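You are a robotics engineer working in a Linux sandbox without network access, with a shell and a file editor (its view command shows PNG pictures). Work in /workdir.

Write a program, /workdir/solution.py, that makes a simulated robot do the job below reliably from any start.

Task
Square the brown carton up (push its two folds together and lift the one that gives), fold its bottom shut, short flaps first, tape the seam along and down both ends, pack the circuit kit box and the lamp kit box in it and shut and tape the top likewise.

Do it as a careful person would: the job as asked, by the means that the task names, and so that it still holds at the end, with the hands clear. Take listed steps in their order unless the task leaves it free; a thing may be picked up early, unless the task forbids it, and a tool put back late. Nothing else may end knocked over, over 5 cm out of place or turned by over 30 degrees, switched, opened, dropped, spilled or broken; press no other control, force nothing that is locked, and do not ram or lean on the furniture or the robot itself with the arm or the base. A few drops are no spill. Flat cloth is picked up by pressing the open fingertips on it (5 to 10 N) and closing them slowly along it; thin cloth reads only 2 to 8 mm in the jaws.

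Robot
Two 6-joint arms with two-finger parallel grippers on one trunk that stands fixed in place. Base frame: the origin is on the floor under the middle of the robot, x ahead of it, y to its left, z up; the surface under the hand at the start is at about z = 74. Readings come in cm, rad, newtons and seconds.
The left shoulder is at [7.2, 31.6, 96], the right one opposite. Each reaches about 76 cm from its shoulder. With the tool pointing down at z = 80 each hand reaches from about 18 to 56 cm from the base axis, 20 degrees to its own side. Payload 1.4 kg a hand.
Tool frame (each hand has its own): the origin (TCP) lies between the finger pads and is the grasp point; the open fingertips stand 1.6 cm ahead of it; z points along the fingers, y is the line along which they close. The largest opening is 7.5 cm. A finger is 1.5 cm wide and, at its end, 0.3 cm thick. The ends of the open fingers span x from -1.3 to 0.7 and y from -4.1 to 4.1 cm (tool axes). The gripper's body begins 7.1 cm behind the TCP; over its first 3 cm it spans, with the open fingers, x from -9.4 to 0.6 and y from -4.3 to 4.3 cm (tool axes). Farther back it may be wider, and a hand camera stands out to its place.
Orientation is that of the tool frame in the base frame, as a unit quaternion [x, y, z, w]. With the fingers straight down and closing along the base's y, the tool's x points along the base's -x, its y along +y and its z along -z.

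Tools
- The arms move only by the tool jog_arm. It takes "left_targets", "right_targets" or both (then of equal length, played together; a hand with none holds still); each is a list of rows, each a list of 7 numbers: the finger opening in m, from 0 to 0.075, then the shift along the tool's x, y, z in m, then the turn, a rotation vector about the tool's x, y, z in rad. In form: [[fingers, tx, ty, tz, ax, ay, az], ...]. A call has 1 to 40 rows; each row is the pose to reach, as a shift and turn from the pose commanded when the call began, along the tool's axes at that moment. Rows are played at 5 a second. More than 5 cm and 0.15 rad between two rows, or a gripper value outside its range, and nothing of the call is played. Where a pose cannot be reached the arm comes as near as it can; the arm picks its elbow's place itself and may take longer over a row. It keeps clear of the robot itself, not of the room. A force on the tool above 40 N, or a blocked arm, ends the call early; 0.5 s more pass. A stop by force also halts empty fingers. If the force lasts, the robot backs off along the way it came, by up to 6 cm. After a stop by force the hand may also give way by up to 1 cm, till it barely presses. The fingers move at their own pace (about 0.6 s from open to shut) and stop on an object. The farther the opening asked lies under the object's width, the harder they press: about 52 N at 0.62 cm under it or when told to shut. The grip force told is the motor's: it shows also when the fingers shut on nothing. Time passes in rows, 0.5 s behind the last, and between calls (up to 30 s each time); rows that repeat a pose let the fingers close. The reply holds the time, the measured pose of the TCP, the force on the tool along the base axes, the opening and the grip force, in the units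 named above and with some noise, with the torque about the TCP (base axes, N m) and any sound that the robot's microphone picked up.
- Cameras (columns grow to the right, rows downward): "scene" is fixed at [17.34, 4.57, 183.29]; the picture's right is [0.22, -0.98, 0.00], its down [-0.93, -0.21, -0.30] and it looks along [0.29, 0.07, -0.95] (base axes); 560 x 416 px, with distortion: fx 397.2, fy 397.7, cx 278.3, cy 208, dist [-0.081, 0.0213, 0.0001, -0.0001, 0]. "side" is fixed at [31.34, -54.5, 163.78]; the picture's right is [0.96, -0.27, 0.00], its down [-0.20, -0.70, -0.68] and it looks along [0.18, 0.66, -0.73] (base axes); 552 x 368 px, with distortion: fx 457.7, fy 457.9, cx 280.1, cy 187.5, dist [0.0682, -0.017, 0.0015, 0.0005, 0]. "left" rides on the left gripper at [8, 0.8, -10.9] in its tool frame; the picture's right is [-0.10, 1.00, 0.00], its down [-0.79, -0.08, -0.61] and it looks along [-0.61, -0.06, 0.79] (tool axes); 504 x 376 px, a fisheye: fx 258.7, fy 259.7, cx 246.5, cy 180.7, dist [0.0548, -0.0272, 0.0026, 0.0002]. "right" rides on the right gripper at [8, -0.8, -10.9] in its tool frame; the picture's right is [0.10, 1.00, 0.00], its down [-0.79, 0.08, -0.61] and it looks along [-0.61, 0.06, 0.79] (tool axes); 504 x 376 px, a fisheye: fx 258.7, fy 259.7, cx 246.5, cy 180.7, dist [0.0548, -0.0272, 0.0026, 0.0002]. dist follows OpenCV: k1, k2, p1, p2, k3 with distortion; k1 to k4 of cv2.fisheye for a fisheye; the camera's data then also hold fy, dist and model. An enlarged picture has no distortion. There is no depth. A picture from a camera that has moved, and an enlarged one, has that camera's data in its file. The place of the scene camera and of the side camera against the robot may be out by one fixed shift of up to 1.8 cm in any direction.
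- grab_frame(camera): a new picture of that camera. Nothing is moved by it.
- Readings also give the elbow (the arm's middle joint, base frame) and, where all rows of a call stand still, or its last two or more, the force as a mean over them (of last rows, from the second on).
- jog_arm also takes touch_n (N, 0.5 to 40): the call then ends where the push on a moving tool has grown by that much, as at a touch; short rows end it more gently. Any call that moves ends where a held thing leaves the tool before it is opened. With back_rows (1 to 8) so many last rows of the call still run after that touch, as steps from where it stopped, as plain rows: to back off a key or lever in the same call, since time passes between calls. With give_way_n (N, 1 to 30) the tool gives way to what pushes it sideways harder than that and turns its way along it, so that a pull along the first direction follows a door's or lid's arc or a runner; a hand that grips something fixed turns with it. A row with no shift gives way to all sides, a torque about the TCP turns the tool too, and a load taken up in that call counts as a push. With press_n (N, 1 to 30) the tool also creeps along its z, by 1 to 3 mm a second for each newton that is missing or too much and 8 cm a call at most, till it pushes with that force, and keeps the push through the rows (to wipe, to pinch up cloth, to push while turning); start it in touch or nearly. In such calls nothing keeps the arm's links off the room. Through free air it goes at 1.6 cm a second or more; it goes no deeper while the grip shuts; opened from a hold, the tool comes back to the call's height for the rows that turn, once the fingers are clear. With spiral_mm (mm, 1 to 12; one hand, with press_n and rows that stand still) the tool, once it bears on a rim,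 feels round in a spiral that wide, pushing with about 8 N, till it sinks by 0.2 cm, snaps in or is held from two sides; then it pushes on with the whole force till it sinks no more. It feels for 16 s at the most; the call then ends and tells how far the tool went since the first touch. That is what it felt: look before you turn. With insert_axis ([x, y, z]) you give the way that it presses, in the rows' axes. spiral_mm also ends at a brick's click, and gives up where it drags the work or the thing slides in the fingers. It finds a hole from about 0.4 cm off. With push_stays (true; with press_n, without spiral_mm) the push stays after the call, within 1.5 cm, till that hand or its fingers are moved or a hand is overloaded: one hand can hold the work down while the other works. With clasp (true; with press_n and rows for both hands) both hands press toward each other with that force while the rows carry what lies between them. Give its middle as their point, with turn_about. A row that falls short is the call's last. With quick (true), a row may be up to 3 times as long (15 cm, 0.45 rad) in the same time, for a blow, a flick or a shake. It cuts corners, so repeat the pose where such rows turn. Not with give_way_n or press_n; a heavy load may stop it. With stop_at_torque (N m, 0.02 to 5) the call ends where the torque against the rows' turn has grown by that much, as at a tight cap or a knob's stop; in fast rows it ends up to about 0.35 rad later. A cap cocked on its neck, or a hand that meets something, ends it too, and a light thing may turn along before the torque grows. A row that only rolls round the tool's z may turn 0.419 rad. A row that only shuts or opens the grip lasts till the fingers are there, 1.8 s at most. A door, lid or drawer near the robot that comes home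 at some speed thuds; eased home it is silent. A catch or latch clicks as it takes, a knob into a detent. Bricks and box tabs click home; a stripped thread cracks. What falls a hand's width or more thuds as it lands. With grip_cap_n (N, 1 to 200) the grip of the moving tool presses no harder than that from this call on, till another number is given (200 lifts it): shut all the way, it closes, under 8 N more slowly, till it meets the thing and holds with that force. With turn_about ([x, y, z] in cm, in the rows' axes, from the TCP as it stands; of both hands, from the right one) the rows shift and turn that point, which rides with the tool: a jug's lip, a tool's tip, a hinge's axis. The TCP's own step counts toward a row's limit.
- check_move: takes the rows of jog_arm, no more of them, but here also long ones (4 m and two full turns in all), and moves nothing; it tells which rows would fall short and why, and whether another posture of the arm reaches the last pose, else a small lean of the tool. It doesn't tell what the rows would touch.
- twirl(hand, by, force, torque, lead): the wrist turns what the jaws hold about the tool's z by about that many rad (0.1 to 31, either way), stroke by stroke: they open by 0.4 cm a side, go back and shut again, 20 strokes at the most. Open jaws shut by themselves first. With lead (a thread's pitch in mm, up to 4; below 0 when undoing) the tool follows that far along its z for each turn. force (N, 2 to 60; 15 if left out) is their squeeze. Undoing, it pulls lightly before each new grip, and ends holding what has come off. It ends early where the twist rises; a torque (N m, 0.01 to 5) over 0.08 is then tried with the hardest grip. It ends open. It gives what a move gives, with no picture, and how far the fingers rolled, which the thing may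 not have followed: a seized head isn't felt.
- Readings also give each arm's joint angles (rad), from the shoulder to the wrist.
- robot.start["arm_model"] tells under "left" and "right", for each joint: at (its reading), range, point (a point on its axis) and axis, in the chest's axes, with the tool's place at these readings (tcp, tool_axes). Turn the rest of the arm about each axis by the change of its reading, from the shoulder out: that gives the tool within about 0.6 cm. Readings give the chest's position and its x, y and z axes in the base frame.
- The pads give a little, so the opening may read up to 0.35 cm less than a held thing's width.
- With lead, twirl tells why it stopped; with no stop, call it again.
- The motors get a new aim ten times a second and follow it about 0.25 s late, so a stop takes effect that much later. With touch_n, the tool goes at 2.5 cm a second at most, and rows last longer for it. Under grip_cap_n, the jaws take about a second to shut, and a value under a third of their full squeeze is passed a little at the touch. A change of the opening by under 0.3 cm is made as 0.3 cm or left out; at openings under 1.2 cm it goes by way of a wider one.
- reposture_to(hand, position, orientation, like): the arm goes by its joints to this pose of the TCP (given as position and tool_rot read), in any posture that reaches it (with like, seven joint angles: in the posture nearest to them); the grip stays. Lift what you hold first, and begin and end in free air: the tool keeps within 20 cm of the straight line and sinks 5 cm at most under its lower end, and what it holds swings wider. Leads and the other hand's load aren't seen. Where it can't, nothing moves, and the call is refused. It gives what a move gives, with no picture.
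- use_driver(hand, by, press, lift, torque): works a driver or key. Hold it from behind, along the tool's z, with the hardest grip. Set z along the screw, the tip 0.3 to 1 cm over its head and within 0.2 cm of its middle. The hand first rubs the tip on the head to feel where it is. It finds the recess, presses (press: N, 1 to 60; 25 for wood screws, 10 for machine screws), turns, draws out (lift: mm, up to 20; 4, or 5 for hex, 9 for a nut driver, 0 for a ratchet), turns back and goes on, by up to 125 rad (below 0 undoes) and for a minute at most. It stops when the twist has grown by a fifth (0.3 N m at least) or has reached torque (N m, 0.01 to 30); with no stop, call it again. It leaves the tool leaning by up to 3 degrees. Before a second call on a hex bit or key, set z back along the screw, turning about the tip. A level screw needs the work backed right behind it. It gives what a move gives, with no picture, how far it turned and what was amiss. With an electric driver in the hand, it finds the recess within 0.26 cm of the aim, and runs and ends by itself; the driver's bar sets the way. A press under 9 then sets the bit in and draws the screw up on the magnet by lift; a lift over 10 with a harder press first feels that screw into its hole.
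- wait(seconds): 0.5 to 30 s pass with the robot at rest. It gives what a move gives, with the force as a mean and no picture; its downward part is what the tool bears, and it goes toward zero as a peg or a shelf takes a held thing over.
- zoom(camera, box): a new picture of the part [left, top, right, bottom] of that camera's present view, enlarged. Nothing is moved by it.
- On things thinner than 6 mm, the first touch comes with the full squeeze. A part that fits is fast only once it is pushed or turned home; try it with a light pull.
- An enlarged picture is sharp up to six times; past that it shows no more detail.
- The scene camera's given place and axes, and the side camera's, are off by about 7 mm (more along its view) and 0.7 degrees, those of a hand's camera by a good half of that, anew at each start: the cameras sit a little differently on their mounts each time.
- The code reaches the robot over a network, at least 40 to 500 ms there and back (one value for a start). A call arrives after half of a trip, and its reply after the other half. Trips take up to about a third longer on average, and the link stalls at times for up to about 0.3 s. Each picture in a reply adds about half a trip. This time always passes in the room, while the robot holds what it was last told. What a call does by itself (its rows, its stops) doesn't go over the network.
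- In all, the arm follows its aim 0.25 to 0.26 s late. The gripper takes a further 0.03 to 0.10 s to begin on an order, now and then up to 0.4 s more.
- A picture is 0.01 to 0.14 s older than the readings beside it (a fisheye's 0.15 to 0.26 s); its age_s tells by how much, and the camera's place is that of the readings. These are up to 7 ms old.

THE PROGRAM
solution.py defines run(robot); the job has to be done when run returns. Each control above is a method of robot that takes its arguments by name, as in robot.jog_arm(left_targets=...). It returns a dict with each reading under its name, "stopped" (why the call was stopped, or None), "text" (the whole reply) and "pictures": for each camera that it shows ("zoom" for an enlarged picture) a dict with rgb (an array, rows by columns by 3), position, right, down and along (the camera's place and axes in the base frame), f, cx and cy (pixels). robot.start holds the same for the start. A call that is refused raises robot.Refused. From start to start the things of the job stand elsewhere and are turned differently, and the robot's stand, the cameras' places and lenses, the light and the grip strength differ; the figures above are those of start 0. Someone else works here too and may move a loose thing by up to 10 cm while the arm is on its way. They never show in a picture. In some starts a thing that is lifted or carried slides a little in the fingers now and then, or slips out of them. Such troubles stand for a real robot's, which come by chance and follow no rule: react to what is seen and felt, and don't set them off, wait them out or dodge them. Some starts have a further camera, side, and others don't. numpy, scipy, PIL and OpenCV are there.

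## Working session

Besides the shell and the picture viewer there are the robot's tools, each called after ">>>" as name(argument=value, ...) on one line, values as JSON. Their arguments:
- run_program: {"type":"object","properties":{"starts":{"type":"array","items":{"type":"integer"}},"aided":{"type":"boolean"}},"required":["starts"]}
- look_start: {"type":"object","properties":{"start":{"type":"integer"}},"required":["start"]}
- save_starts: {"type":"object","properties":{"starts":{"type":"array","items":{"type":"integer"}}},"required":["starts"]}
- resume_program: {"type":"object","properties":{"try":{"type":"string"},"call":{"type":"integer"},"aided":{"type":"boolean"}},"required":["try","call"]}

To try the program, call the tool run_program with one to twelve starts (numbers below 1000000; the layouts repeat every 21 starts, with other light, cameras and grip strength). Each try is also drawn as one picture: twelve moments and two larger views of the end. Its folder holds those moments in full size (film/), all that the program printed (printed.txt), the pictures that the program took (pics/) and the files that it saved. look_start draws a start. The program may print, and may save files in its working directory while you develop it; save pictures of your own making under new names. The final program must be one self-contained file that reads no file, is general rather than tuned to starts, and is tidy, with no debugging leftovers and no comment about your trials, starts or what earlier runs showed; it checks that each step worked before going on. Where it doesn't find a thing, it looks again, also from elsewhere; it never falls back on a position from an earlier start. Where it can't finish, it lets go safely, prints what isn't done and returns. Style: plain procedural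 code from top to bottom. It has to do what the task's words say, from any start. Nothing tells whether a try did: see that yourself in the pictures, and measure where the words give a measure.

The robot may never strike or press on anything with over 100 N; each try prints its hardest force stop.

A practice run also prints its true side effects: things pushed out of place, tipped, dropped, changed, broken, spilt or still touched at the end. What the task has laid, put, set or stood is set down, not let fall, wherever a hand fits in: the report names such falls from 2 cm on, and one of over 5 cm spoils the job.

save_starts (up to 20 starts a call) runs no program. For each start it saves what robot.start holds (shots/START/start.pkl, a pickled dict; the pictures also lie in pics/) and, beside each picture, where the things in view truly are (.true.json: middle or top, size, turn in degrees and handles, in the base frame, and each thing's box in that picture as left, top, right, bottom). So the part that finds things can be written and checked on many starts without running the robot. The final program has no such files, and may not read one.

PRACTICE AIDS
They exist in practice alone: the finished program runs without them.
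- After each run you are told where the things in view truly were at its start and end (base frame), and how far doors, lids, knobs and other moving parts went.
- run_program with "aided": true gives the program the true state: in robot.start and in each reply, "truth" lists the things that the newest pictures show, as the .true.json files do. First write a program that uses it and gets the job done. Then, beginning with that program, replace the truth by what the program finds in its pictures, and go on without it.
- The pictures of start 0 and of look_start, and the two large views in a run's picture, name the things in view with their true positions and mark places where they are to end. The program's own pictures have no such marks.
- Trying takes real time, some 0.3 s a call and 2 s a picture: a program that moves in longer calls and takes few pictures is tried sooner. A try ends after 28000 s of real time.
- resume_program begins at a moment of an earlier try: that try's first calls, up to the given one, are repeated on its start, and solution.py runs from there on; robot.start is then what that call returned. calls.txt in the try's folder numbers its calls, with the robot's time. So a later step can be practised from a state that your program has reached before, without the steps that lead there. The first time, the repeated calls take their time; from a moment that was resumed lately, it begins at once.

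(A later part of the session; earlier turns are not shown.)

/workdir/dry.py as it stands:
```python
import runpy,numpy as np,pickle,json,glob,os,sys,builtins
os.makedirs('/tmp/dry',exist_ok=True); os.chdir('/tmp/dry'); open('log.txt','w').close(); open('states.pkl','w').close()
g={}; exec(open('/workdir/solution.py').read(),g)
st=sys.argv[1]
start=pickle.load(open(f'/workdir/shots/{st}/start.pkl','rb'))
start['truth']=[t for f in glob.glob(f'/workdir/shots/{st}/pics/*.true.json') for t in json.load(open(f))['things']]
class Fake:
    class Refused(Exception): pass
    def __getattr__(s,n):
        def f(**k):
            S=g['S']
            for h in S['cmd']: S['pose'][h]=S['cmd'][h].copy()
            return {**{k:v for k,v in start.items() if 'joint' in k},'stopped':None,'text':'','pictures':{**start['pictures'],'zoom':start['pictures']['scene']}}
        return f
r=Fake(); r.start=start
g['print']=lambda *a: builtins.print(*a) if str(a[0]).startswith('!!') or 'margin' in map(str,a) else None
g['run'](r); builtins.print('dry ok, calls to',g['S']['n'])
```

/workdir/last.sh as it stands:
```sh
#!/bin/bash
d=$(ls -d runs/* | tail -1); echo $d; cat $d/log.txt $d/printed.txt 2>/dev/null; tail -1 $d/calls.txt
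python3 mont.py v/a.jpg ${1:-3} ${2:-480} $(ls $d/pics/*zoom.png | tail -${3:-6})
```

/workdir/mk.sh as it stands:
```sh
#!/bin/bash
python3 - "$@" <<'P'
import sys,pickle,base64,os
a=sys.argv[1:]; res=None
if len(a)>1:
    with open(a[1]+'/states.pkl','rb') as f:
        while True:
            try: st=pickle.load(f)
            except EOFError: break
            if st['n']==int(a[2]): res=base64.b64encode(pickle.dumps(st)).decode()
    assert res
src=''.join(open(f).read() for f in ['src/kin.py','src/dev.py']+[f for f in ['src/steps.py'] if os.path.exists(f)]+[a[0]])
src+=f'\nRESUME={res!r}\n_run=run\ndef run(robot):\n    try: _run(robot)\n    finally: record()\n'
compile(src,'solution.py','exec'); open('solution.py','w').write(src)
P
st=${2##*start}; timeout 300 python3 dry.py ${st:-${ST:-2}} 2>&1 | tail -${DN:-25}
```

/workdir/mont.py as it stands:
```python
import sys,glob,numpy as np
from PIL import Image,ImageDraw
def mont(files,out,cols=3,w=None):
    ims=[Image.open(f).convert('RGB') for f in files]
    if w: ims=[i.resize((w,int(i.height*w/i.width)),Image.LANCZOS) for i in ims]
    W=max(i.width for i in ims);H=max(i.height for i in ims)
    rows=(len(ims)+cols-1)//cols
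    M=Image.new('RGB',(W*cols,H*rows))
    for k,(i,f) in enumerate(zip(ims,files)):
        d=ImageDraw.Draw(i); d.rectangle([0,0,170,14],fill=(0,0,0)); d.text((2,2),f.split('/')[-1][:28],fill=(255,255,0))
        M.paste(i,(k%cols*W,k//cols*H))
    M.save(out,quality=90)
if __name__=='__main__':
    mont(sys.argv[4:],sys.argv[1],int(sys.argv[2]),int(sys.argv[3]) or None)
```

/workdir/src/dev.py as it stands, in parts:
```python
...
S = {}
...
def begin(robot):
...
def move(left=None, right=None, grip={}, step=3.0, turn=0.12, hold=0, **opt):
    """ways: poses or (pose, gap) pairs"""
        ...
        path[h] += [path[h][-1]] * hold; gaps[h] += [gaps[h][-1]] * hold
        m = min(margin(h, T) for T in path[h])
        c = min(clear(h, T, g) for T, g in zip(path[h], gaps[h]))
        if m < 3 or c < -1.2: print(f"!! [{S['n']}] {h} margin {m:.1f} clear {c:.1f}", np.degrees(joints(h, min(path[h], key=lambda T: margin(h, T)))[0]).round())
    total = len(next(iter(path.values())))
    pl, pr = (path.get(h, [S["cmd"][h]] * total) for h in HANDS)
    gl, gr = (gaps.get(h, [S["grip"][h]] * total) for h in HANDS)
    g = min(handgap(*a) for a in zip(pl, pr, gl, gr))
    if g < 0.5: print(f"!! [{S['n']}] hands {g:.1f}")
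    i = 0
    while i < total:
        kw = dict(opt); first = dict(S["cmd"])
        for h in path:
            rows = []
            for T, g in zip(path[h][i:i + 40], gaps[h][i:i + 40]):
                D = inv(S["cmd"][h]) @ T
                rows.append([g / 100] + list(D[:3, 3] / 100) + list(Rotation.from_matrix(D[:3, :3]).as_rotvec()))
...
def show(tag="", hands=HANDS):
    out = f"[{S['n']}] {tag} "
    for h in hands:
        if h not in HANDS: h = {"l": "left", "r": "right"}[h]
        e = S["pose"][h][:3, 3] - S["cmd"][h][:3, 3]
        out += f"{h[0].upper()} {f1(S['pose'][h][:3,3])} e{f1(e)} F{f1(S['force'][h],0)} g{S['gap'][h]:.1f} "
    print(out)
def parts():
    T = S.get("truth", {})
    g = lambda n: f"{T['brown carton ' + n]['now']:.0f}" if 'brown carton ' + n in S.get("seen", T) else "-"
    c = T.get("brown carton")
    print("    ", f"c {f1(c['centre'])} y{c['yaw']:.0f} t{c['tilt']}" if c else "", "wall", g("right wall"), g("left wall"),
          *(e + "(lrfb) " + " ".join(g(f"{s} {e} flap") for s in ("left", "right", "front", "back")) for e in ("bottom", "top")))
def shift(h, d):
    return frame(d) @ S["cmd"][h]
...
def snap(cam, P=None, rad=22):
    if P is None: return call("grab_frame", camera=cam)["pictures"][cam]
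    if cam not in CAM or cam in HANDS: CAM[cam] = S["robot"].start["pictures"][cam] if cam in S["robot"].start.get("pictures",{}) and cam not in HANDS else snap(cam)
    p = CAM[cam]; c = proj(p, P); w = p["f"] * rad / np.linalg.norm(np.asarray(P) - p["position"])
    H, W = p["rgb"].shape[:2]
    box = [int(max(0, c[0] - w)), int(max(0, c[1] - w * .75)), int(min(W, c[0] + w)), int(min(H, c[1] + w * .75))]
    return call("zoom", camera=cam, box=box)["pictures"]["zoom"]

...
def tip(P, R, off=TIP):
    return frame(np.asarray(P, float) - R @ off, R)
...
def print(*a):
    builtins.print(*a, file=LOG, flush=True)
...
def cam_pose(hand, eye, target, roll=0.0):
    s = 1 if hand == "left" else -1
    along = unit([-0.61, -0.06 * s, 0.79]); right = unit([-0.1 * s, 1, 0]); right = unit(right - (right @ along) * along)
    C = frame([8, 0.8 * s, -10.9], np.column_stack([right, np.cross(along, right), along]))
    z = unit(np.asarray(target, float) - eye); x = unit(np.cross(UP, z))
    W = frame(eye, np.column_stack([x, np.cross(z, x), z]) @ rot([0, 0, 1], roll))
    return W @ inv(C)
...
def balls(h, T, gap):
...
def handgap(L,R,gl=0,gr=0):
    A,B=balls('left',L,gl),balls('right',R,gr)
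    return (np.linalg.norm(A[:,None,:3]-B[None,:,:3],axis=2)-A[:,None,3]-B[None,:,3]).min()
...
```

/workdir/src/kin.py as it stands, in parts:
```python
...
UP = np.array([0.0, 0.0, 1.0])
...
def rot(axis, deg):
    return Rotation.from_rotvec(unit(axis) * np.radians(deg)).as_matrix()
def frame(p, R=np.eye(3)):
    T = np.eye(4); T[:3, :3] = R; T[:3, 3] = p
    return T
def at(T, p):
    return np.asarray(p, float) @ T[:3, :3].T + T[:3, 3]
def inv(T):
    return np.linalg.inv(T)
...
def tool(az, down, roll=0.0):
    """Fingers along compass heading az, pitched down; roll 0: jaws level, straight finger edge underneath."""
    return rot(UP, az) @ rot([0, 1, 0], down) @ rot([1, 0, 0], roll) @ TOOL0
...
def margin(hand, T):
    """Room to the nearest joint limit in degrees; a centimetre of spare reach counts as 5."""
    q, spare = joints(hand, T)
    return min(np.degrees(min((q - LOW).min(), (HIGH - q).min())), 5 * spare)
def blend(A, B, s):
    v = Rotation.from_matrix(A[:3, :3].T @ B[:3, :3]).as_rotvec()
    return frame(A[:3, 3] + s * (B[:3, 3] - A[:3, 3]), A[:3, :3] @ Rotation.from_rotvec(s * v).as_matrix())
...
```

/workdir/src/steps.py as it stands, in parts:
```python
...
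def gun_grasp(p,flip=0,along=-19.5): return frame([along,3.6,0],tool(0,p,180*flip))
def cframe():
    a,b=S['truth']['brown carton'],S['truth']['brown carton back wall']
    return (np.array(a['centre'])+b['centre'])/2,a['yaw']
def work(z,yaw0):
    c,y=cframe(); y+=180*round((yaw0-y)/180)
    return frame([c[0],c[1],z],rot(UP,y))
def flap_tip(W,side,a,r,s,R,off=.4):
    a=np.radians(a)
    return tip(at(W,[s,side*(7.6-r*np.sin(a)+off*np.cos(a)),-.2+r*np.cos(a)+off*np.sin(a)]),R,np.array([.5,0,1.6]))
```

View /workdir/v/a.jpg

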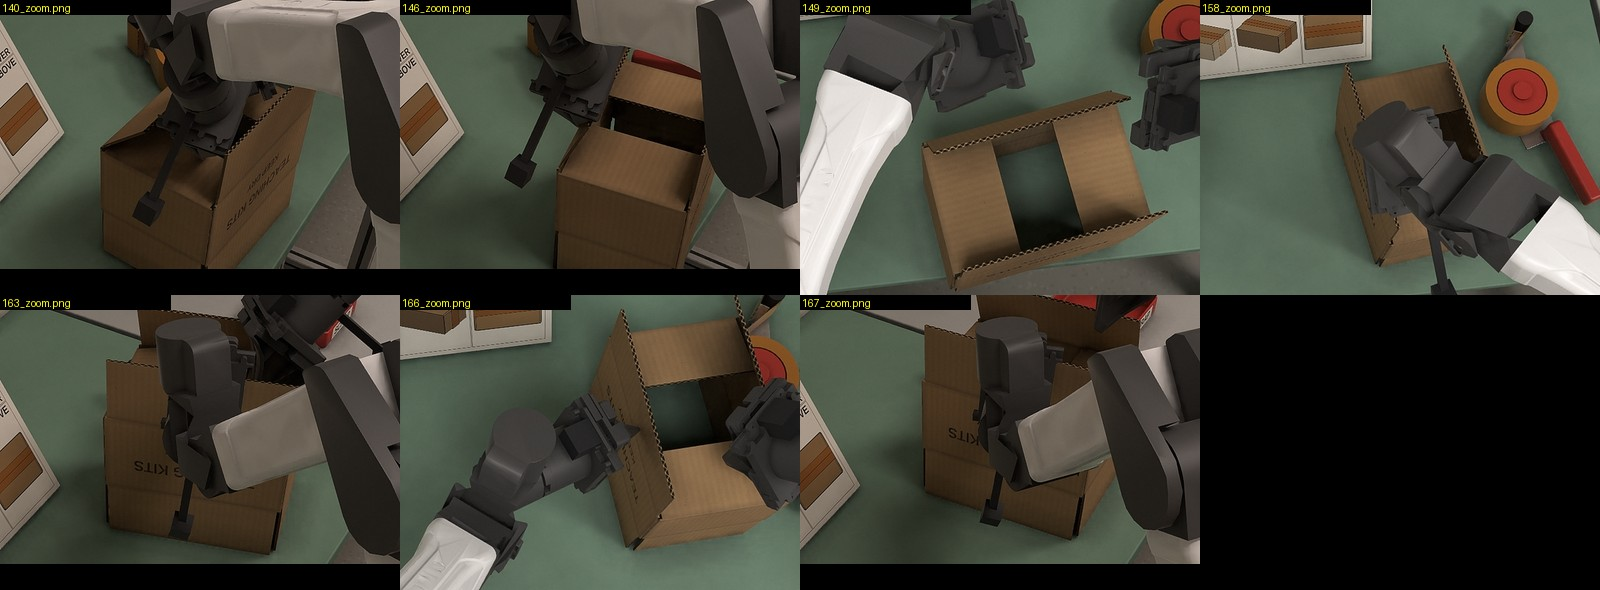

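```bash
cd /workdir
cat > e19.py <<'E'
def run(robot):
    begin(robot); snap('scene'); S['truth']['brown carton'].update(centre=[33.4,-.6,86.6],yaw=-93); S['truth']['brown carton back wall'].update(centre=[48.7,-1.9,86.6])
    W=work(91.8,270)
    def A(W,s,h,b,g,x0): return (W@tip([s,7.45-x0,h],rot([1,0,0],b)@tool(180,60),np.array([.6,g/2+.15,1.6])),g)
    def B(s,y,h,p=55): return W@tip([s,y,h],tool(8,p),np.array([.6,0,1.6]))
    move(left=[B(-9,-2,6),B(-6,-2,4)],right=[A(W,13,5,30,7.5,1.3),A(W,7,4,30,7.5,1.3)],grip={'right':7.5},hold=1)
    move(left=B(-6,-2,-1.6),right=A(W,6,-.8,30,7.5,1.3),step=1,hold=2); show('down'); parts()
    move(right=[A(W,6,h,b,g,x) for h,b,g,x in ((-.8,38,5.5,.8),(-.8,46,3.5,.5),(-.5,48,2.0,.4),(-.2,48,1.3,.4),(0,48,0,.3))],turn=.04,hold=3); show('b'); parts()
    snap('side',W[:3,3],22)
    G=inv(W)@S['cmd']['right']
    move(left=[B(-9,-2,4),B(-16,-2,8),frame([42,22,100],tool(-60,35))]); parts()
    W2=frame([47,-8,91.8],rot(UP,190))
    move(right=[blend(W,W2,s)@G for s in np.linspace(0,1,6)],hold=2); show('yawed','r'); snap('scene',[47,-8,90],26); parts()
    W=W2; S['mem']['W']=W; print(cframe())
    RL=tool(-70,18)
    def L(s,y,h): return tip(at(W,[s,y,h]),RL,np.array([.5,0,1.6]))
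    move(left=[L(2,-12,0),L(2,-8.0,-1.5)],hold=1); show('block'); parts()
    def O(a,r,b,g,dz=0,s=6):
        a=np.radians(a)
        return (W@tip([s,7.6-r*np.sin(a)+.2*np.cos(a),.2+r*np.cos(a)+.2*np.sin(a)+dz],rot([1,0,0],b)@tool(180,60),np.array([.6,-g/2,1.6])),g)
    move(right=[O(50,.5,48,1.2),O(50,4.5,48,1.5)],step=1,hold=1); show('up','r'); parts()
    move(right=[O(55,4.5,30,3.5),O(62,4.5,10,4.8)],step=1,turn=.06,hold=1); show('unrolled','r'); parts(); snap('side',W[:3,3],22)
    move(right=[O(75,4.5,0,5),O(90,4.5,-8,5),O(90,4.5,-8,5,-1.2)],step=.5,turn=.06,hold=2); show('A down','r'); parts(); snap('side',W[:3,3],22)
    move(left=[L(0,-9.5,0),L(-1,-9.5,4)]+[flap_tip(W,-1,a,4.5+max(a,0)/60,-1,RL) for a in range(-10,81,10)],step=.7,hold=2); show('B'); parts(); snap('side',W[:3,3],22)
    move(left=[L(-1,2.5,.8),L(-1,2.5,-2)],step=.7,hold=2); show('held'); parts()
    move(right=shift('right',[-2,-6,8]),hold=2); show('alone'); parts(); snap('scene',W[:3,3],22); snap('side',W[:3,3],22)
E
./mk.sh e19.py runs/023_start2 100
```

```text
!! [109] hands 0.4
dry ok, calls to 120
```

>>> resume_program(try="runs/023_start2", call=100, aided=true)

```text
start 2: the program ran to its end; ended at 233 s after 20 calls; force stops 0; side effects: carton back bottom is still touched; carton front bottom is still touched; picture: runs/029_start2/film.png
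truly, at the start (base frame, cm): brown carton middle [48.0, 4.7, 74.2], turned -104.0 degrees; circuit kit box middle [49.1, 32.3, 77.2], turned 18.0 degrees; brown carton inside top [43.6, 5.8, 81.8], turned -104.0 degrees; lamp kit box middle [45.8, 46.6, 77.2], turned -130.0 degrees; red tape gun middle [54.0, -29.7, 76.9], turned 16.0 degrees; brown carton right bottom flap middle [35.2, -11.1, 74.4], turned to -0.0 degrees (shut 90.0, open 0.0); brown carton right wall middle [43.4, -13.2, 74.4], turned to 2.0 degrees (shut 90.0, open 0.0); brown carton back bottom flap middle [35.7, -7.6, 75.1], turned to 0.0 degrees (shut 90.0, open 0.0); brown carton back wall middle [44.3, -9.8, 75.1], turned to 178.0 degrees (shut 90.0, open 0.0); brown carton back top flap middle [52.9, -12.0, 75.1], turned to 0.0 degrees (shut 90.0, open 0.0); scrap tray middle [56.5, -63.0, 75.5], turned -90.0 degrees
truly, at the end (base frame, cm): brown carton middle [46.0, -8.2, 86.6], turned 175.0 degrees; circuit kit box middle [49.1, 32.3, 77.2], turned 18.0 degrees; brown carton inside top [45.3, -15.9, 91.1], turned 175.0 degrees; lamp kit box middle [45.8, 46.6, 77.2], turned -130.0 degrees; brown carton front bottom flap middle [45.9, -8.9, 95.5], turned to 10.4 degrees (shut 90.0, open 0.0); brown carton back bottom flap middle [44.7, -22.3, 95.3], turned to 19.4 degrees (shut 90.0, open 0.0); brown carton right bottom flap middle [37.9, -15.2, 91.9], turned to 81.6 degrees (shut 90.0, open 0.0); brown carton left bottom flap middle [52.7, -16.6, 91.9], turned to 81.6 degrees (shut 90.0, open 0.0); brown carton back wall middle [44.6, -23.5, 86.6], turned to 90.1 degrees (shut 90.0, open 0.0); brown carton right wall middle [34.1, -14.9, 86.6], turned to 89.9 degrees (shut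 90.0, open 0.0); brown carton left wall middle [56.4, -16.9, 86.6], turned to 89.9 degrees (shut 90.0, open 0.0); brown carton front top flap middle [46.0, -8.2, 77.8], turned to -1.0 degrees (shut 90.0, open 0.0); brown carton left top flap middle [56.5, -16.9, 78.1], turned to -1.1 degrees (shut 90.0, open 0.0); brown carton right top flap middle [34.2, -14.8, 78.1], turned to 1.3 degrees (shut 90.0, open 0.0); brown carton back top flap middle [44.6, -23.1, 77.8], turned to 6.5 degrees (shut 90.0, open 0.0); red tape gun middle [54.3, -31.1, 76.9], turned 14.0 degrees
truly, parts that move: brown carton right bottom flap turns from 90 (shut) to 0 (open) degrees: -0 at the start, -0 to 94.2 on the way, 81.6 at the end; brown carton right wall turns from 90 (shut) to 0 (open) degrees: 2 at the start, 2 to 90.5 on the way, 89.9 at the end; brown carton back bottom flap turns from 90 (shut) to 0 (open) degrees: 0 at the start, -1.4 to 45.9 on the way, 19.4 at the end; brown carton back wall turns from 90 (shut) to 0 (open) degrees: 178 at the start, 89.5 to 178 on the way, 90.1 at the end; brown carton back top flap turns from 90 (shut) to 0 (open) degrees: 0 at the start, 0 to 16.2 on the way, 6.5 at the end; brown carton left bottom flap turns from 90 (shut) to 0 (open) degrees: 62.9 at the start, 62.9 to 90.3 on the way, 81.6 at the end; brown carton left wall turns from 90 (shut) to 0 (open) degrees: 88.1 at the start, 87.3 to 90.5 on the way, 89.9 at the end; brown carton front bottom flap turns from 90 (shut) to 0 (open) degrees: -1.1 at the start, -1.5 to 13.7 on the way, 10.4 at the end
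```

```bash
cd /workdir && ./last.sh 4 400 7
```

```text
runs/029_start2
[103] down L 39.1,5.5,92.3 e-0.2,0.3,0.4 F0,1,3 g0.0 R 49.5,-8.0,94.1 e0.1,-0.0,-0.3 F-0,-1,3 g7.5 
     c 33.5,-0.4,86.6 y-93 t90 wall 88 88 bottom(lrfb) 90 93 -1 -1 top(lrfb) 0 0 -0 2
[104] b L 39.5,5.3,92.3 e0.1,0.0,0.4 F-1,0,2 g0.0 R 47.1,-7.7,92.8 e0.4,0.2,-0.2 F5,3,1 g0.4 
     c 33.5,-0.7,86.6 y-95 t90 wall 90 90 bottom(lrfb) 90 86 -2 46 top(lrfb) 0 0 2 1
     c 33.5,-0.7,86.6 y-95 t90 wall 90 90 bottom(lrfb) 87 86 -2 46 top(lrfb) 0 0 2 1
[107] yawed R 42.5,-15.3,93.6 e0.6,-0.3,0.6 F-2,-5,6 g0.4 
     c 46.0,-0.8,86.8 y-171 t90 wall 90 90 bottom(lrfb) 87 86 -2 46 top(lrfb) 0 0 1 0
(array([47.3 , -8.35, 86.8 ]), -171.0)
[109] block L 42.6,2.9,91.9 e-0.6,2.0,0.6 F-6,2,1 g0.0 R 42.5,-15.3,93.6 e0.6,-0.3,0.6 F-2,-4,6 g0.4 
     c 46.0,-0.8,86.8 y-171 t90 wall 90 90 bottom(lrfb) 87 86 -2 46 top(lrfb) 0 0 1 0
!! [109] hands 0.4
[110] up R 42.4,-15.3,93.7 e1.2,-3.8,-2.0 F2,0,7 g1.2 
     c 46.0,-0.3,86.8 y-168 t90 wall 88 88 bottom(lrfb) 84 88 -2 42 top(lrfb) 0 0 1 0
[111] unrolled R 42.1,-14.7,93.1 e1.1,-4.6,-2.4 F3,3,9 g4.8 
     c 43.4,0.0,87.4 y-159 t93 wall 87 87 bottom(lrfb) 76 94 -1 21 top(lrfb) 0 0 1 2
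[113] A down R 44.4,-15.3,92.4 e3.4,-5.4,-0.6 F-5,-6,36 g4.8 
     c 41.8,-1.0,87.9 y-147 t97 wall 87 87 bottom(lrfb) 76 94 -1 23 top(lrfb) 3 -7 1 16
[115] B L 49.6,-2.0,97.5 e2.5,2.7,3.6 F-1,13,10 g0.0 R 45.4,-16.7,92.3 e4.4,-6.8,-0.7 F2,-12,25 g4.9 
     c 45.3,-2.6,88.6 y-156 t100 wall 88 88 bottom(lrfb) 79 87 5 24 top(lrfb) 2 -10 1 16
[117] held L 52.3,-6.1,96.9 e4.3,2.9,6.1 F1,15,12 g0.0 R 45.0,-18.5,92.2 e4.1,-8.5,-0.8 F2,-16,26 g5.0 
     c 48.0,-4.8,89.0 y-169 t102 wall 89 89 bottom(lrfb) 81 90 14 22 top(lrfb) 1 -7 1 14
[118] alone L 48.8,-6.9,92.9 e0.8,2.1,2.1 F2,3,4 g0.0 R 40.0,-19.4,98.1 e1.0,-3.5,-2.9 F-3,-2,-3 g5.1 
     c 46.0,-8.2,86.6 y175 t90 wall 90 90 bottom(lrfb) 82 82 10 19 top(lrfb) -1 1 -1 6
120 233.1 s zoom
```

View /workdir/v/a.jpg

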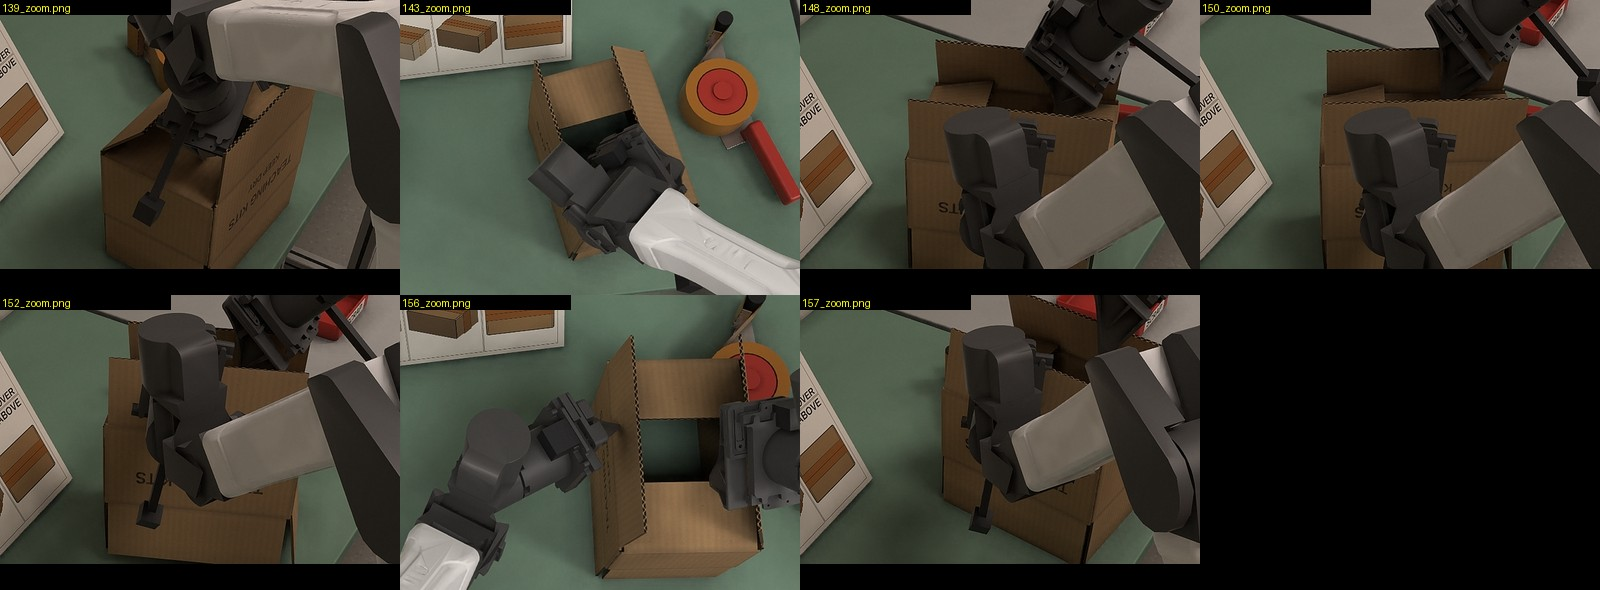

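```bash
cd /workdir && cat s1.py dry.py | head -60; cat > t1.py <<'E'
exec(open('s1.py').read())
import pickle
sts={}
with open('runs/029_start2/states.pkl','rb') as f:
    while True:
        try: st=pickle.load(f); sts[st['n']]=st
        except EOFError: break
for n in (103,104,107,109,110):
    c=sts[n]['cmd']; print(n,handgap(c['left'],c['right'],0,.4))
c=sts[109]['cmd']; L=frame([-.6,2,.6])@c['left']; R=frame([.6,-.3,.6])@c['right']
A,B=balls('left',L,0),balls('right',R,.4)
D=np.linalg.norm(A[:,None,:3]-B[None,:,:3],axis=2)-A[:,None,3]-B[None,:,3]
i,j=np.unravel_index(D.argmin(),D.shape); print(D.min(),i,j,A[i],B[j],len(A))
E
python3 t1.py; ls runs/029_start2; head -c 1500 runs/029_start2/calls.txt
```

```text
exec(open('src/kin.py').read()); import os; os.chdir('/tmp'); exec(open('/workdir/src/dev.py').read()); exec(open('/workdir/src/steps.py').read())
import builtins; print=builtins.print
import runpy,numpy as np,pickle,json,glob,os,sys,builtins
os.makedirs('/tmp/dry',exist_ok=True); os.chdir('/tmp/dry'); open('log.txt','w').close(); open('states.pkl','w').close()
g={}; exec(open('/workdir/solution.py').read(),g)
st=sys.argv[1]
start=pickle.load(open(f'/workdir/shots/{st}/start.pkl','rb'))
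start['truth']=[t for f in glob.glob(f'/workdir/shots/{st}/pics/*.true.json') for t in json.load(open(f))['things']]
class Fake:
    class Refused(Exception): pass
    def __getattr__(s,n):
        def f(**k):
            S=g['S']
            for h in S['cmd']: S['pose'][h]=S['cmd'][h].copy()
            return {**{k:v for k,v in start.items() if 'joint' in k},'stopped':None,'text':'','pictures':{**start['pictures'],'zoom':start['pictures']['scene']}}
        return f
r=Fake(); r.start=start
g['print']=lambda *a: builtins.print(*a) if str(a[0]).startswith('!!') or 'margin' in map(str,a) else None
g['run'](r); builtins.print('dry ok, calls to',g['S']['n'])
calls.txt
film
film.png
log.txt
pics
printed.txt
solution.py
states.pkl
1 3.8 s jog_arm
2 3.9 s zoom
3 6.7 s jog_arm
4 8.7 s jog_arm
5 13.8 s jog_arm
6 15.3 s jog_arm
7 17.1 s jog_arm
8 18.6 s jog_arm
9 20.1 s jog_arm
10 21.6 s jog_arm
11 23.4 s jog_arm
12 24.9 s jog_arm
13 29.6 s jog_arm
14 31.1 s jog_arm
15 32.6 s jog_arm
16 34.1 s jog_arm
17 35.4 s jog_arm
18 36.9 s jog_arm
19 38.4 s jog_arm
20 39.9 s jog_arm
21 40.0 s grab_frame
22 41.6 s jog_arm
23 42.9 s jog_arm
24 44.1 s jog_arm
25 46.2 s jog_arm
26 46.4 s grab_frame
27 46.6 s zoom
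28 46.8 s grab_frame
29 49.4 s jog_arm
30 51.9 s jog_arm
31 54.3 s jog_arm
32 56.8 s jog_arm
33 61.7 s jog_arm
34 63.4 s jog_arm
35 64.8 s jog_arm
36 66.1 s jog_arm
37 67.4 s jog_arm
38 68.6 s jog_arm
39 70.7 s jog_arm
40 70.9 s grab_frame
41 71.1 s zoom
42 71.4 s grab_frame
43 73.9 s jog_arm
44 76.4 s jog_arm
45 78.8 s jog_arm
46 81.3 s jog_arm
47 81.5 s grab_frame
48 84.2 s wait
49 86.1 s jog_arm
50 88.0 s jog_arm
51 88.1 s grab_frame
52 88.3 s zoom
53 88.6 s grab_frame
54 88.8 s zoom
55 91.0 s jog_arm
56 93.4 s jog_arm
57 93.6 s zoom
58 93.8 s zoom
59 96.6 s jog_arm
60 99.2 s jog_arm
61 99.4 s grab_frame
62 101.2 s jog_arm
63 103.0 s jog_arm
64 104.9 s jog_arm
65 106.8 s jog_arm
66 108.4 s jog_arm
67 108.6 s zoom
68 110.3 s jog_arm
69 112.4 s jog_arm
70 114.5 s jog_arm
71 116.5 s jog_arm
72 117.6 s jog_arm
73 128.2 s wait
74 128.4 s zoom
75 128.7 s grab_frame
76 131.0 s jog_arm
77 136.9 s jog_arm
78 138.8 s jog_arm
79 140.8 s jog_arm
80 142.6 s jog_arm
81 144.7 s jog_arm
82 147.0 s jog_arm
83 147.1 s zoom
84 Traceback (most recent call last):
  File "/workdir/t1.py", line 4, in <module>
    with open('runs/029_start2/states.pkl','rb') as f:
         ~~~~^^^^^^^^^^^^^^^^^^^^^^^^^^^^^^^^^^^
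FileNotFoundError: [Errno 2] No such file or directory: 'runs/029_start2/states.pkl'
```

```bash
cd /workdir && cat >> s1.py <<'E'
def states(d):
    out={}
    with open('/workdir/'+d+'/states.pkl','rb') as f:
        while True:
            try: st=pickle.load(f); out[st['n']]=st
            except EOFError: return out
E
cat > t1.py <<'E'
exec(open('s1.py').read())
sts=states('runs/029_start2')
for n in (103,104,107,109,110):
    c=sts[n]['cmd']; print(n,handgap(c['left'],c['right'],0,.4))
c=sts[109]['cmd']; L=frame([-.6,2,.6])@c['left']; R=frame([.6,-.3,.6])@c['right']
A,B=balls('left',L,0),balls('right',R,.4)
D=np.linalg.norm(A[:,None,:3]-B[None,:,:3],axis=2)-A[:,None,3]-B[None,:,3]
i,j=np.unravel_index(D.argmin(),D.shape); print(D.min(),i,j,A[i],B[j],len(A))
for r,n in (('runs/028_start2',108),('runs/027_start2',111),('runs/028_start2',126),('runs/028_start2',124),('runs/028_start2',105)):
    c=states(r)[n]['cmd']; print(r,n,handgap(c['left'],c['right'],0,1))
E
python3 t1.py
```

```text
103 5.217346340637052
104 4.654817820676842
107 17.42796608698123
109 1.179013495160227
110 0.543647063141731
3.077819746074548 7 35 [ 40.42   6.69 102.02   1.1 ] [ 40.34  -0.03 105.72   3.5 ] 41
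runs/028_start2 108 6.445597498511972
runs/027_start2 111 4.76124348038036
runs/028_start2 126 3.1833423644173746
runs/028_start2 124 5.800540182064154
runs/028_start2 105 4.983819305765598
```

```bash
cd /workdir && sed -i 's/if g < 0.5: print/if g < 3.8: print/' src/dev.py && cat > t1.py <<'E'
exec(open('s1.py').read())
W=frame([47,-8,91.8],rot(UP,190))
def O(a,r,b,g,dz=0,s=6):
    a=np.radians(a)
    return (W@tip([s,7.6-r*np.sin(a)+.2*np.cos(a),.2+r*np.cos(a)+.2*np.sin(a)+dz],rot([1,0,0],b)@tool(180,60),np.array([.6,-g/2,1.6])),g)
Rs=[O(50,.5,48,1.2),O(50,4.5,48,1.5),O(55,4.5,30,3.5),O(62,4.5,10,4.8),O(90,4.5,-8,5)]
print([round(margin('right',T)) for T,g in Rs])
for az in (-55,-70,-80):
  for p in (10,20,30):
    row=[]
    for roll in (-90,-60,0,60,90):
        L=tip(at(W,[5,-7.5,-2.5]),tool(az,p,roll))
        row.append(f"{roll}: m{margin('left',L):.0f} g{min(handgap(L,T,0,g) for T,g in Rs):.1f}")
    print(az,p,*row,sep=' | ')
E
python3 t1.py
```

```text
[34, 24, 33, 42, 54]
-55 | 10 | -90: m13 g6.3 | -60: m18 g5.8 | 0: m21 g3.4 | 60: m13 g5.3 | 90: m7 g6.3
-55 | 20 | -90: m35 g4.6 | -60: m37 g3.0 | 0: m36 g1.3 | 60: m31 g2.7 | 90: m24 g4.3
-55 | 30 | -90: m41 g1.9 | -60: m44 g0.2 | 0: m45 g-1.9 | 60: m38 g-0.6 | 90: m22 g1.1
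-70 | 10 | -90: m23 g6.3 | -60: m27 g6.3 | 0: m28 g3.4 | 60: m18 g5.9 | 90: m11 g6.3
-70 | 20 | -90: m45 g5.7 | -60: m46 g4.0 | 0: m42 g1.3 | 60: m33 g2.7 | 90: m14 g4.3
-70 | 30 | -90: m50 g3.6 | -60: m51 g1.9 | 0: m50 g-1.5 | 60: m39 g-0.5 | 90: m9 g1.2
-80 | 10 | -90: m30 g6.3 | -60: m30 g6.3 | 0: m34 g3.5 | 60: m25 g5.7 | 90: m15 g6.3
-80 | 20 | -90: m35 g6.2 | -60: m36 g5.1 | 0: m39 g1.6 | 60: m35 g2.7 | 90: m5 g4.3
-80 | 30 | -90: m41 g4.7 | -60: m43 g3.4 | 0: m46 g-0.2 | 60: m28 g-0.3 | 90: m-2 g1.4
```

```bash
cd /workdir && cat > e20.py <<'E'
def run(robot):
    begin(robot)
    W=frame([47,-8,91.8],rot(UP,190)); S['mem']['W']=W
    RL=tool(-70,18); RB=tool(-75,10,-90)
    def L(s,y,h): return tip(at(W,[s,y,h]),RL,np.array([.5,0,1.6]))
    def K(s,y,h): return tip(at(W,[s,y,h]),RB)
    move(left=[K(5,-14,0),K(5,-9,-2.5)]); move(left=K(5,-7.4,-2.5),step=1,hold=1); show('block'); snap('scene',[47,-8,90],26); parts()
    def O(a,r,b,g,dz=0,s=6):
        a=np.radians(a)
        return (W@tip([s,7.6-r*np.sin(a)+.2*np.cos(a),.2+r*np.cos(a)+.2*np.sin(a)+dz],rot([1,0,0],b)@tool(180,60),np.array([.6,-g/2,1.6])),g)
    move(right=[O(50,.5,48,1.2),O(50,4.5,48,1.5)],step=1,hold=1); show('up'); parts()
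    move(right=[O(55,4.5,30,3.5),O(62,4.5,10,4.8)],step=1,turn=.06,hold=1); show('unrolled'); parts(); snap('side',W[:3,3],22)
    move(right=[O(75,4.5,0,5),O(90,4.5,-8,5),O(90,4.5,-8,5,-1.0)],step=.5,turn=.06,hold=2); show('A down','r'); parts(); snap('side',W[:3,3],22)
    move(left=[K(3,-12,1),L(-2,-12,4)]+[flap_tip(W,-1,a,4.5+max(a,0)/60,-2,RL) for a in range(-10,81,10)],step=1,hold=2); show('B'); parts(); snap('side',W[:3,3],22)
    move(right=O(90,4.5,-25,5,-.7),left=L(-2,0,1),step=1,hold=2); show('B2'); parts()
    move(left=[L(-2,2.5,.8),L(-2,2.5,-2)],step=.7,hold=2); show('held'); parts()
    move(right=shift('right',[-2,-6,8]),hold=2); show('alone'); parts(); snap('scene',W[:3,3],22); snap('side',W[:3,3],22)
E
./mk.sh e20.py runs/029_start2 108
```

```text
!! [119] hands 3.7
dry ok, calls to 123
```

>>> resume_program(try="runs/029_start2", call=108, aided=true)

```text
start 2: the program ran to its end; ended at 238 s after 15 calls; force stops 0; side effects: carton front bottom is still touched; picture: runs/030_start2/film.png
truly, at the start (base frame, cm): brown carton middle [48.0, 4.7, 74.2], turned -104.0 degrees; circuit kit box middle [49.1, 32.3, 77.2], turned 18.0 degrees; brown carton inside top [43.6, 5.8, 81.8], turned -104.0 degrees; lamp kit box middle [45.8, 46.6, 77.2], turned -130.0 degrees; red tape gun middle [54.0, -29.7, 76.9], turned 16.0 degrees; brown carton right bottom flap middle [35.2, -11.1, 74.4], turned to -0.0 degrees (shut 90.0, open 0.0); brown carton right wall middle [43.4, -13.2, 74.4], turned to 2.0 degrees (shut 90.0, open 0.0); brown carton back bottom flap middle [35.7, -7.6, 75.1], turned to 0.0 degrees (shut 90.0, open 0.0); brown carton back wall middle [44.3, -9.8, 75.1], turned to 178.0 degrees (shut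 90.0, open 0.0); brown carton back top flap middle [52.9, -12.0, 75.1], turned to 0.0 degrees (shut 90.0, open 0.0); scrap tray middle [56.5, -63.0, 75.5], turned -90.0 degrees
truly, at the end (base frame, cm): brown carton middle [49.0, -10.6, 86.6], turned 172.0 degrees; circuit kit box middle [49.1, 32.3, 77.2], turned 18.0 degrees; brown carton inside top [47.9, -18.2, 91.1], turned 172.0 degrees; lamp kit box middle [45.8, 46.6, 77.2], turned -130.0 degrees; brown carton front bottom flap middle [48.9, -11.1, 95.5], turned to 7.1 degrees (shut 90.0, open 0.0); brown carton right bottom flap middle [40.4, -17.3, 91.5], turned to 88.0 degrees (shut 90.0, open 0.0); brown carton left bottom flap middle [55.1, -19.2, 91.6], turned to 85.9 degrees (shut 90.0, open 0.0); brown carton back bottom flap middle [46.9, -22.9, 94.2], turned to 50.2 degrees (shut 90.0, open 0.0); brown carton right wall middle [36.7, -16.7, 86.6], turned to 88.7 degrees (shut 90.0, open 0.0); brown carton front top flap middle [49.0, -10.6, 77.8], turned to -1.2 degrees (shut 90.0, open 0.0); brown carton left wall middle [58.8, -19.8, 86.6], turned to 88.7 degrees (shut 90.0, open 0.0); brown carton back wall middle [46.5, -25.8, 86.6], turned to 91.3 degrees (shut 90.0, open 0.0); brown carton right top flap middle [36.7, -16.7, 78.2], turned to 0.0 degrees (shut 90.0, open 0.0); brown carton left top flap middle [58.8, -19.8, 78.2], turned to 0.0 degrees (shut 90.0, open 0.0); brown carton back top flap middle [46.5, -25.7, 77.8], turned to 1.6 degrees (shut 90.0, open 0.0); red tape gun middle [53.1, -34.6, 76.9], turned 16.0 degrees
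truly, parts that move: brown carton right bottom flap turns from 90 (shut) to 0 (open) degrees: -0 at the start, -0 to 93.3 on the way, 88 at the end; brown carton right wall turns from 90 (shut) to 0 (open) degrees: 2 at the start, 2 to 92.4 on the way, 88.7 at the end; brown carton back bottom flap turns from 90 (shut) to 0 (open) degrees: 0 at the start, -1.4 to 90.3 on the way, 50.2 at the end; brown carton back wall turns from 90 (shut) to 0 (open) degrees: 178 at the start, 87.6 to 178 on the way, 91.3 at the end; brown carton back top flap turns from 90 (shut) to 0 (open) degrees: 0 at the start, 0 to 10.4 on the way, 1.6 at the end; brown carton left bottom flap turns from 90 (shut) to 0 (open) degrees: 62.9 at the start, 62.9 to 90.3 on the way, 85.9 at the end; brown carton left wall turns from 90 (shut) to 0 (open) degrees: 88.1 at the start, 87.5 to 92.4 on the way, 88.7 at the end; brown carton front bottom flap turns from 90 (shut) to 0 (open) degrees: -1.1 at the start, -1.5 to 21.5 on the way, 7.1 at the end
```

```bash
cd /workdir && ./last.sh 3 480 6
```

```text
runs/030_start2
[110] block L 39.9,-0.0,89.8 e-0.2,0.1,0.2 F-4,3,4 g0.0 R 42.5,-15.3,93.7 e0.6,-0.3,0.6 F-1,-4,6 g0.4 
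     c 46.0,-0.8,86.8 y-171 t90 wall 90 90 bottom(lrfb) 87 86 -2 46 top(lrfb) 0 0 1 0
[112] up L 40.0,0.1,89.7 e-0.1,0.3,0.2 F-2,6,1 g0.0 R 41.4,-12.7,96.2 e0.2,-1.1,0.6 F-1,-11,0 g1.6 
     c 46.1,-1.2,86.6 y-172 t85 wall 89 89 bottom(lrfb) 85 87 -1 43 top(lrfb) 0 0 -1 0
[113] unrolled L 40.0,0.1,89.8 e-0.1,0.2,0.2 F-4,5,1 g0.0 R 41.3,-12.5,95.4 e0.3,-2.3,-0.1 F0,-3,3 g4.9 
     c 46.0,-0.9,86.6 y-172 t90 wall 89 89 bottom(lrfb) 83 87 -1 34 top(lrfb) 0 0 4 0
[115] A down R 41.2,-11.7,93.1 e0.3,-1.7,-0.1 F-2,-3,14 g4.9 
     c 46.0,-0.9,86.6 y-172 t90 wall 89 89 bottom(lrfb) 90 90 -1 90 top(lrfb) 0 0 4 0
[117] B L 49.5,-4.1,95.8 e1.4,0.4,1.9 F-3,7,5 g0.0 R 42.0,-10.8,93.2 e1.0,-0.9,-0.0 F-0,-2,5 g4.8 
     c 49.8,-4.6,86.6 y170 t90 wall 92 92 bottom(lrfb) 90 90 14 90 top(lrfb) 0 0 -1 7
[119] B2 L 49.9,-5.9,95.6 e1.4,0.5,1.8 F-3,7,5 g0.0 R 42.0,-11.2,93.8 e0.9,-0.6,-0.3 F3,-1,5 g4.8 
     c 50.3,-5.8,86.6 y168 t90 wall 92 92 bottom(lrfb) 90 90 22 90 top(lrfb) 0 0 -1 10
!! [119] hands 3.7
[120] held L 51.2,-8.5,94.1 e2.3,0.4,3.3 F-1,12,10 g0.0 R 42.4,-11.7,93.8 e1.3,-1.1,-0.3 F-4,-8,8 g4.9 
     c 50.6,-9.4,86.6 y170 t90 wall 89 89 bottom(lrfb) 88 89 10 68 top(lrfb) 0 0 -3 7
[121] alone L 49.6,-8.7,91.8 e0.7,0.2,1.1 F-0,1,3 g0.0 R 39.4,-16.4,101.5 e0.3,0.2,-0.5 F-1,1,-2 g5.1 
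     c 49.0,-10.6,86.6 y172 t90 wall 89 89 bottom(lrfb) 86 88 7 50 top(lrfb) 0 0 -1 2
123 238.0 s zoom
```

View /workdir/v/a.jpg

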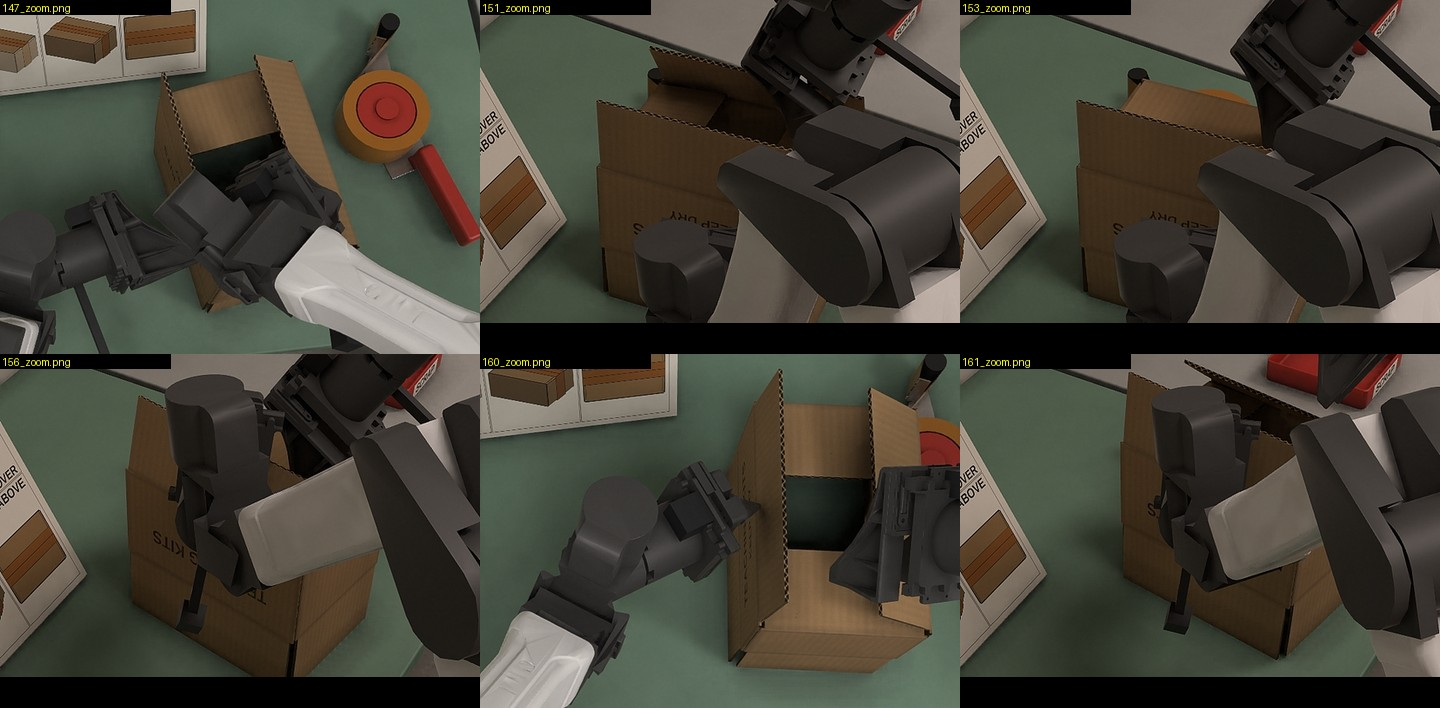

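```bash
cd /workdir && ls -t v | head -40; cat rect.py
```

```text
a.jpg
b.jpg
sheet1.png
sheet0.png
# rect.py out pic.png x y yaw z half_x half_y [px/cm] : metric top view at height z with grid
import sys,json,numpy as np,cv2
def rect(pic,x,y,yaw,z,hx,hy,s=30,x0=0):
    j=json.load(open(pic[:-4]+'.json')); im=cv2.imread(pic)
    a=np.radians(yaw); ex=np.array([np.cos(a),np.sin(a),0]); ey=np.array([-np.sin(a),np.cos(a),0])
    U,V=np.meshgrid(np.arange(-hx,hx,1/s)+x0,-np.arange(-hy,hy,1/s))
    P=np.array([x,y,z])+U[...,None]*ex+V[...,None]*ey-j['position']
    w=P@j['along']; out=cv2.remap(im,(j['cx']+j['f']*(P@j['right'])/w).astype('f4'),(j['cy']+j['f']*(P@j['down'])/w).astype('f4'),cv2.INTER_CUBIC)
    out=cv2.convertScaleAbs(out,alpha=1.6)
    for u in range(int(x0-hx),int(x0+hx)+1):
        for v in range(-int(hy),int(hy)+1):
            c=(int((u-x0+hx)*s),int((hy-v)*s)); cv2.circle(out,c,2 if u%5==0 and v%5==0 else 1,(255,255,0) if u%5==0 or v%5==0 else (255,255,255),-1)
            if u%5==0 and v%5==0: cv2.putText(out,f'{u},{v}',(c[0]+3,c[1]-3),0,.4,(0,255,255),1)
    return out
if __name__=='__main__':
    cv2.imwrite(sys.argv[1],rect(sys.argv[2],*map(float,sys.argv[3:])))
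```

```bash
cd /workdir && cat > e21.py <<'E'
def run(robot):
    begin(robot); W=S['mem']['W']
    RL=tool(-70,18); RB=tool(80,15,90)
    def L(s,y,h): return tip(at(W,[s,y,h]),RL,np.array([.5,0,1.6]))
    def K(s,y,h): return tip(at(W,[s,y,h]),RB)
    R0=S['cmd']['right']
    move(right=[frame(W[:3,:3]@[0,2,4])@R0,frame(W[:3,:3]@[0,5,8])@R0,(K(2,13,4),0),K(0,10,-2.5),K(0,7.4,-2.5)],left=[frame(W[:3,:3]@[0,-4,2])@S['cmd']['left'],L(0,-12,4),L(0,-11,5)],hold=1); show('block'); parts()
    move(left=[flap_tip(W,-1,a,5.5,0,RL) for a in range(-10,51,10)],step=1,hold=2); show('B50'); parts(); snap('side',W[:3,3],22)
    move(left=[L(0,-2,2),L(0,-1.5,0),L(0,-1.5,-2)],step=1,hold=2); show('B90'); parts()
    move(left=[L(0,-2,2),L(0,-3,7),L(0,3.5,6.5)],right=[K(0,12,-2),K(4,18,6)],hold=1); show('over'); parts()
    move(left=[L(0,3.2,0),L(0,3,-3)],step=1,hold=2); show('held'); parts(); snap('scene',W[:3,3],22); snap('side',W[:3,3],22)
    g=S['truth']['red tape gun']; G=frame(g['centre'],rot(UP,g['yaw']))@frame([14.15,-5.2,0]); S['mem']['gun']=G
    P=G@gun_grasp(55)
    move(right=[(frame(UP*14)@P,5)]); snap('right'); snap('right',G[:3,3],10); snap('scene',G[:3,3],10)
    move(right=cam_pose('right',at(G,[-2,-14,18]),at(G,[-2,0,0]),-60)); snap('right',G[:3,3],9)
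E
./mk.sh e21.py runs/030_start2 116
```

```text
!! [120] right margin -11.0 clear 13.9 [-19.  51.  61.  99.  72. -33.]
!! [124] right margin -1.1 clear 15.7 [-19.  47.  65.  89.  68. -26.]
!! [129] right margin -38.5 clear 7.1 [ -12.   63.   50.   44.   28. -157.]
dry ok, calls to 132
```

```bash
cd /workdir && sed -i 's/RB=tool(80,15,90)/RB=tool(50,30,0)/; s/move(right=cam_pose.*$/pass/' e21.py && ./mk.sh e21.py runs/030_start2 116
```

```text
dry ok, calls to 129
```

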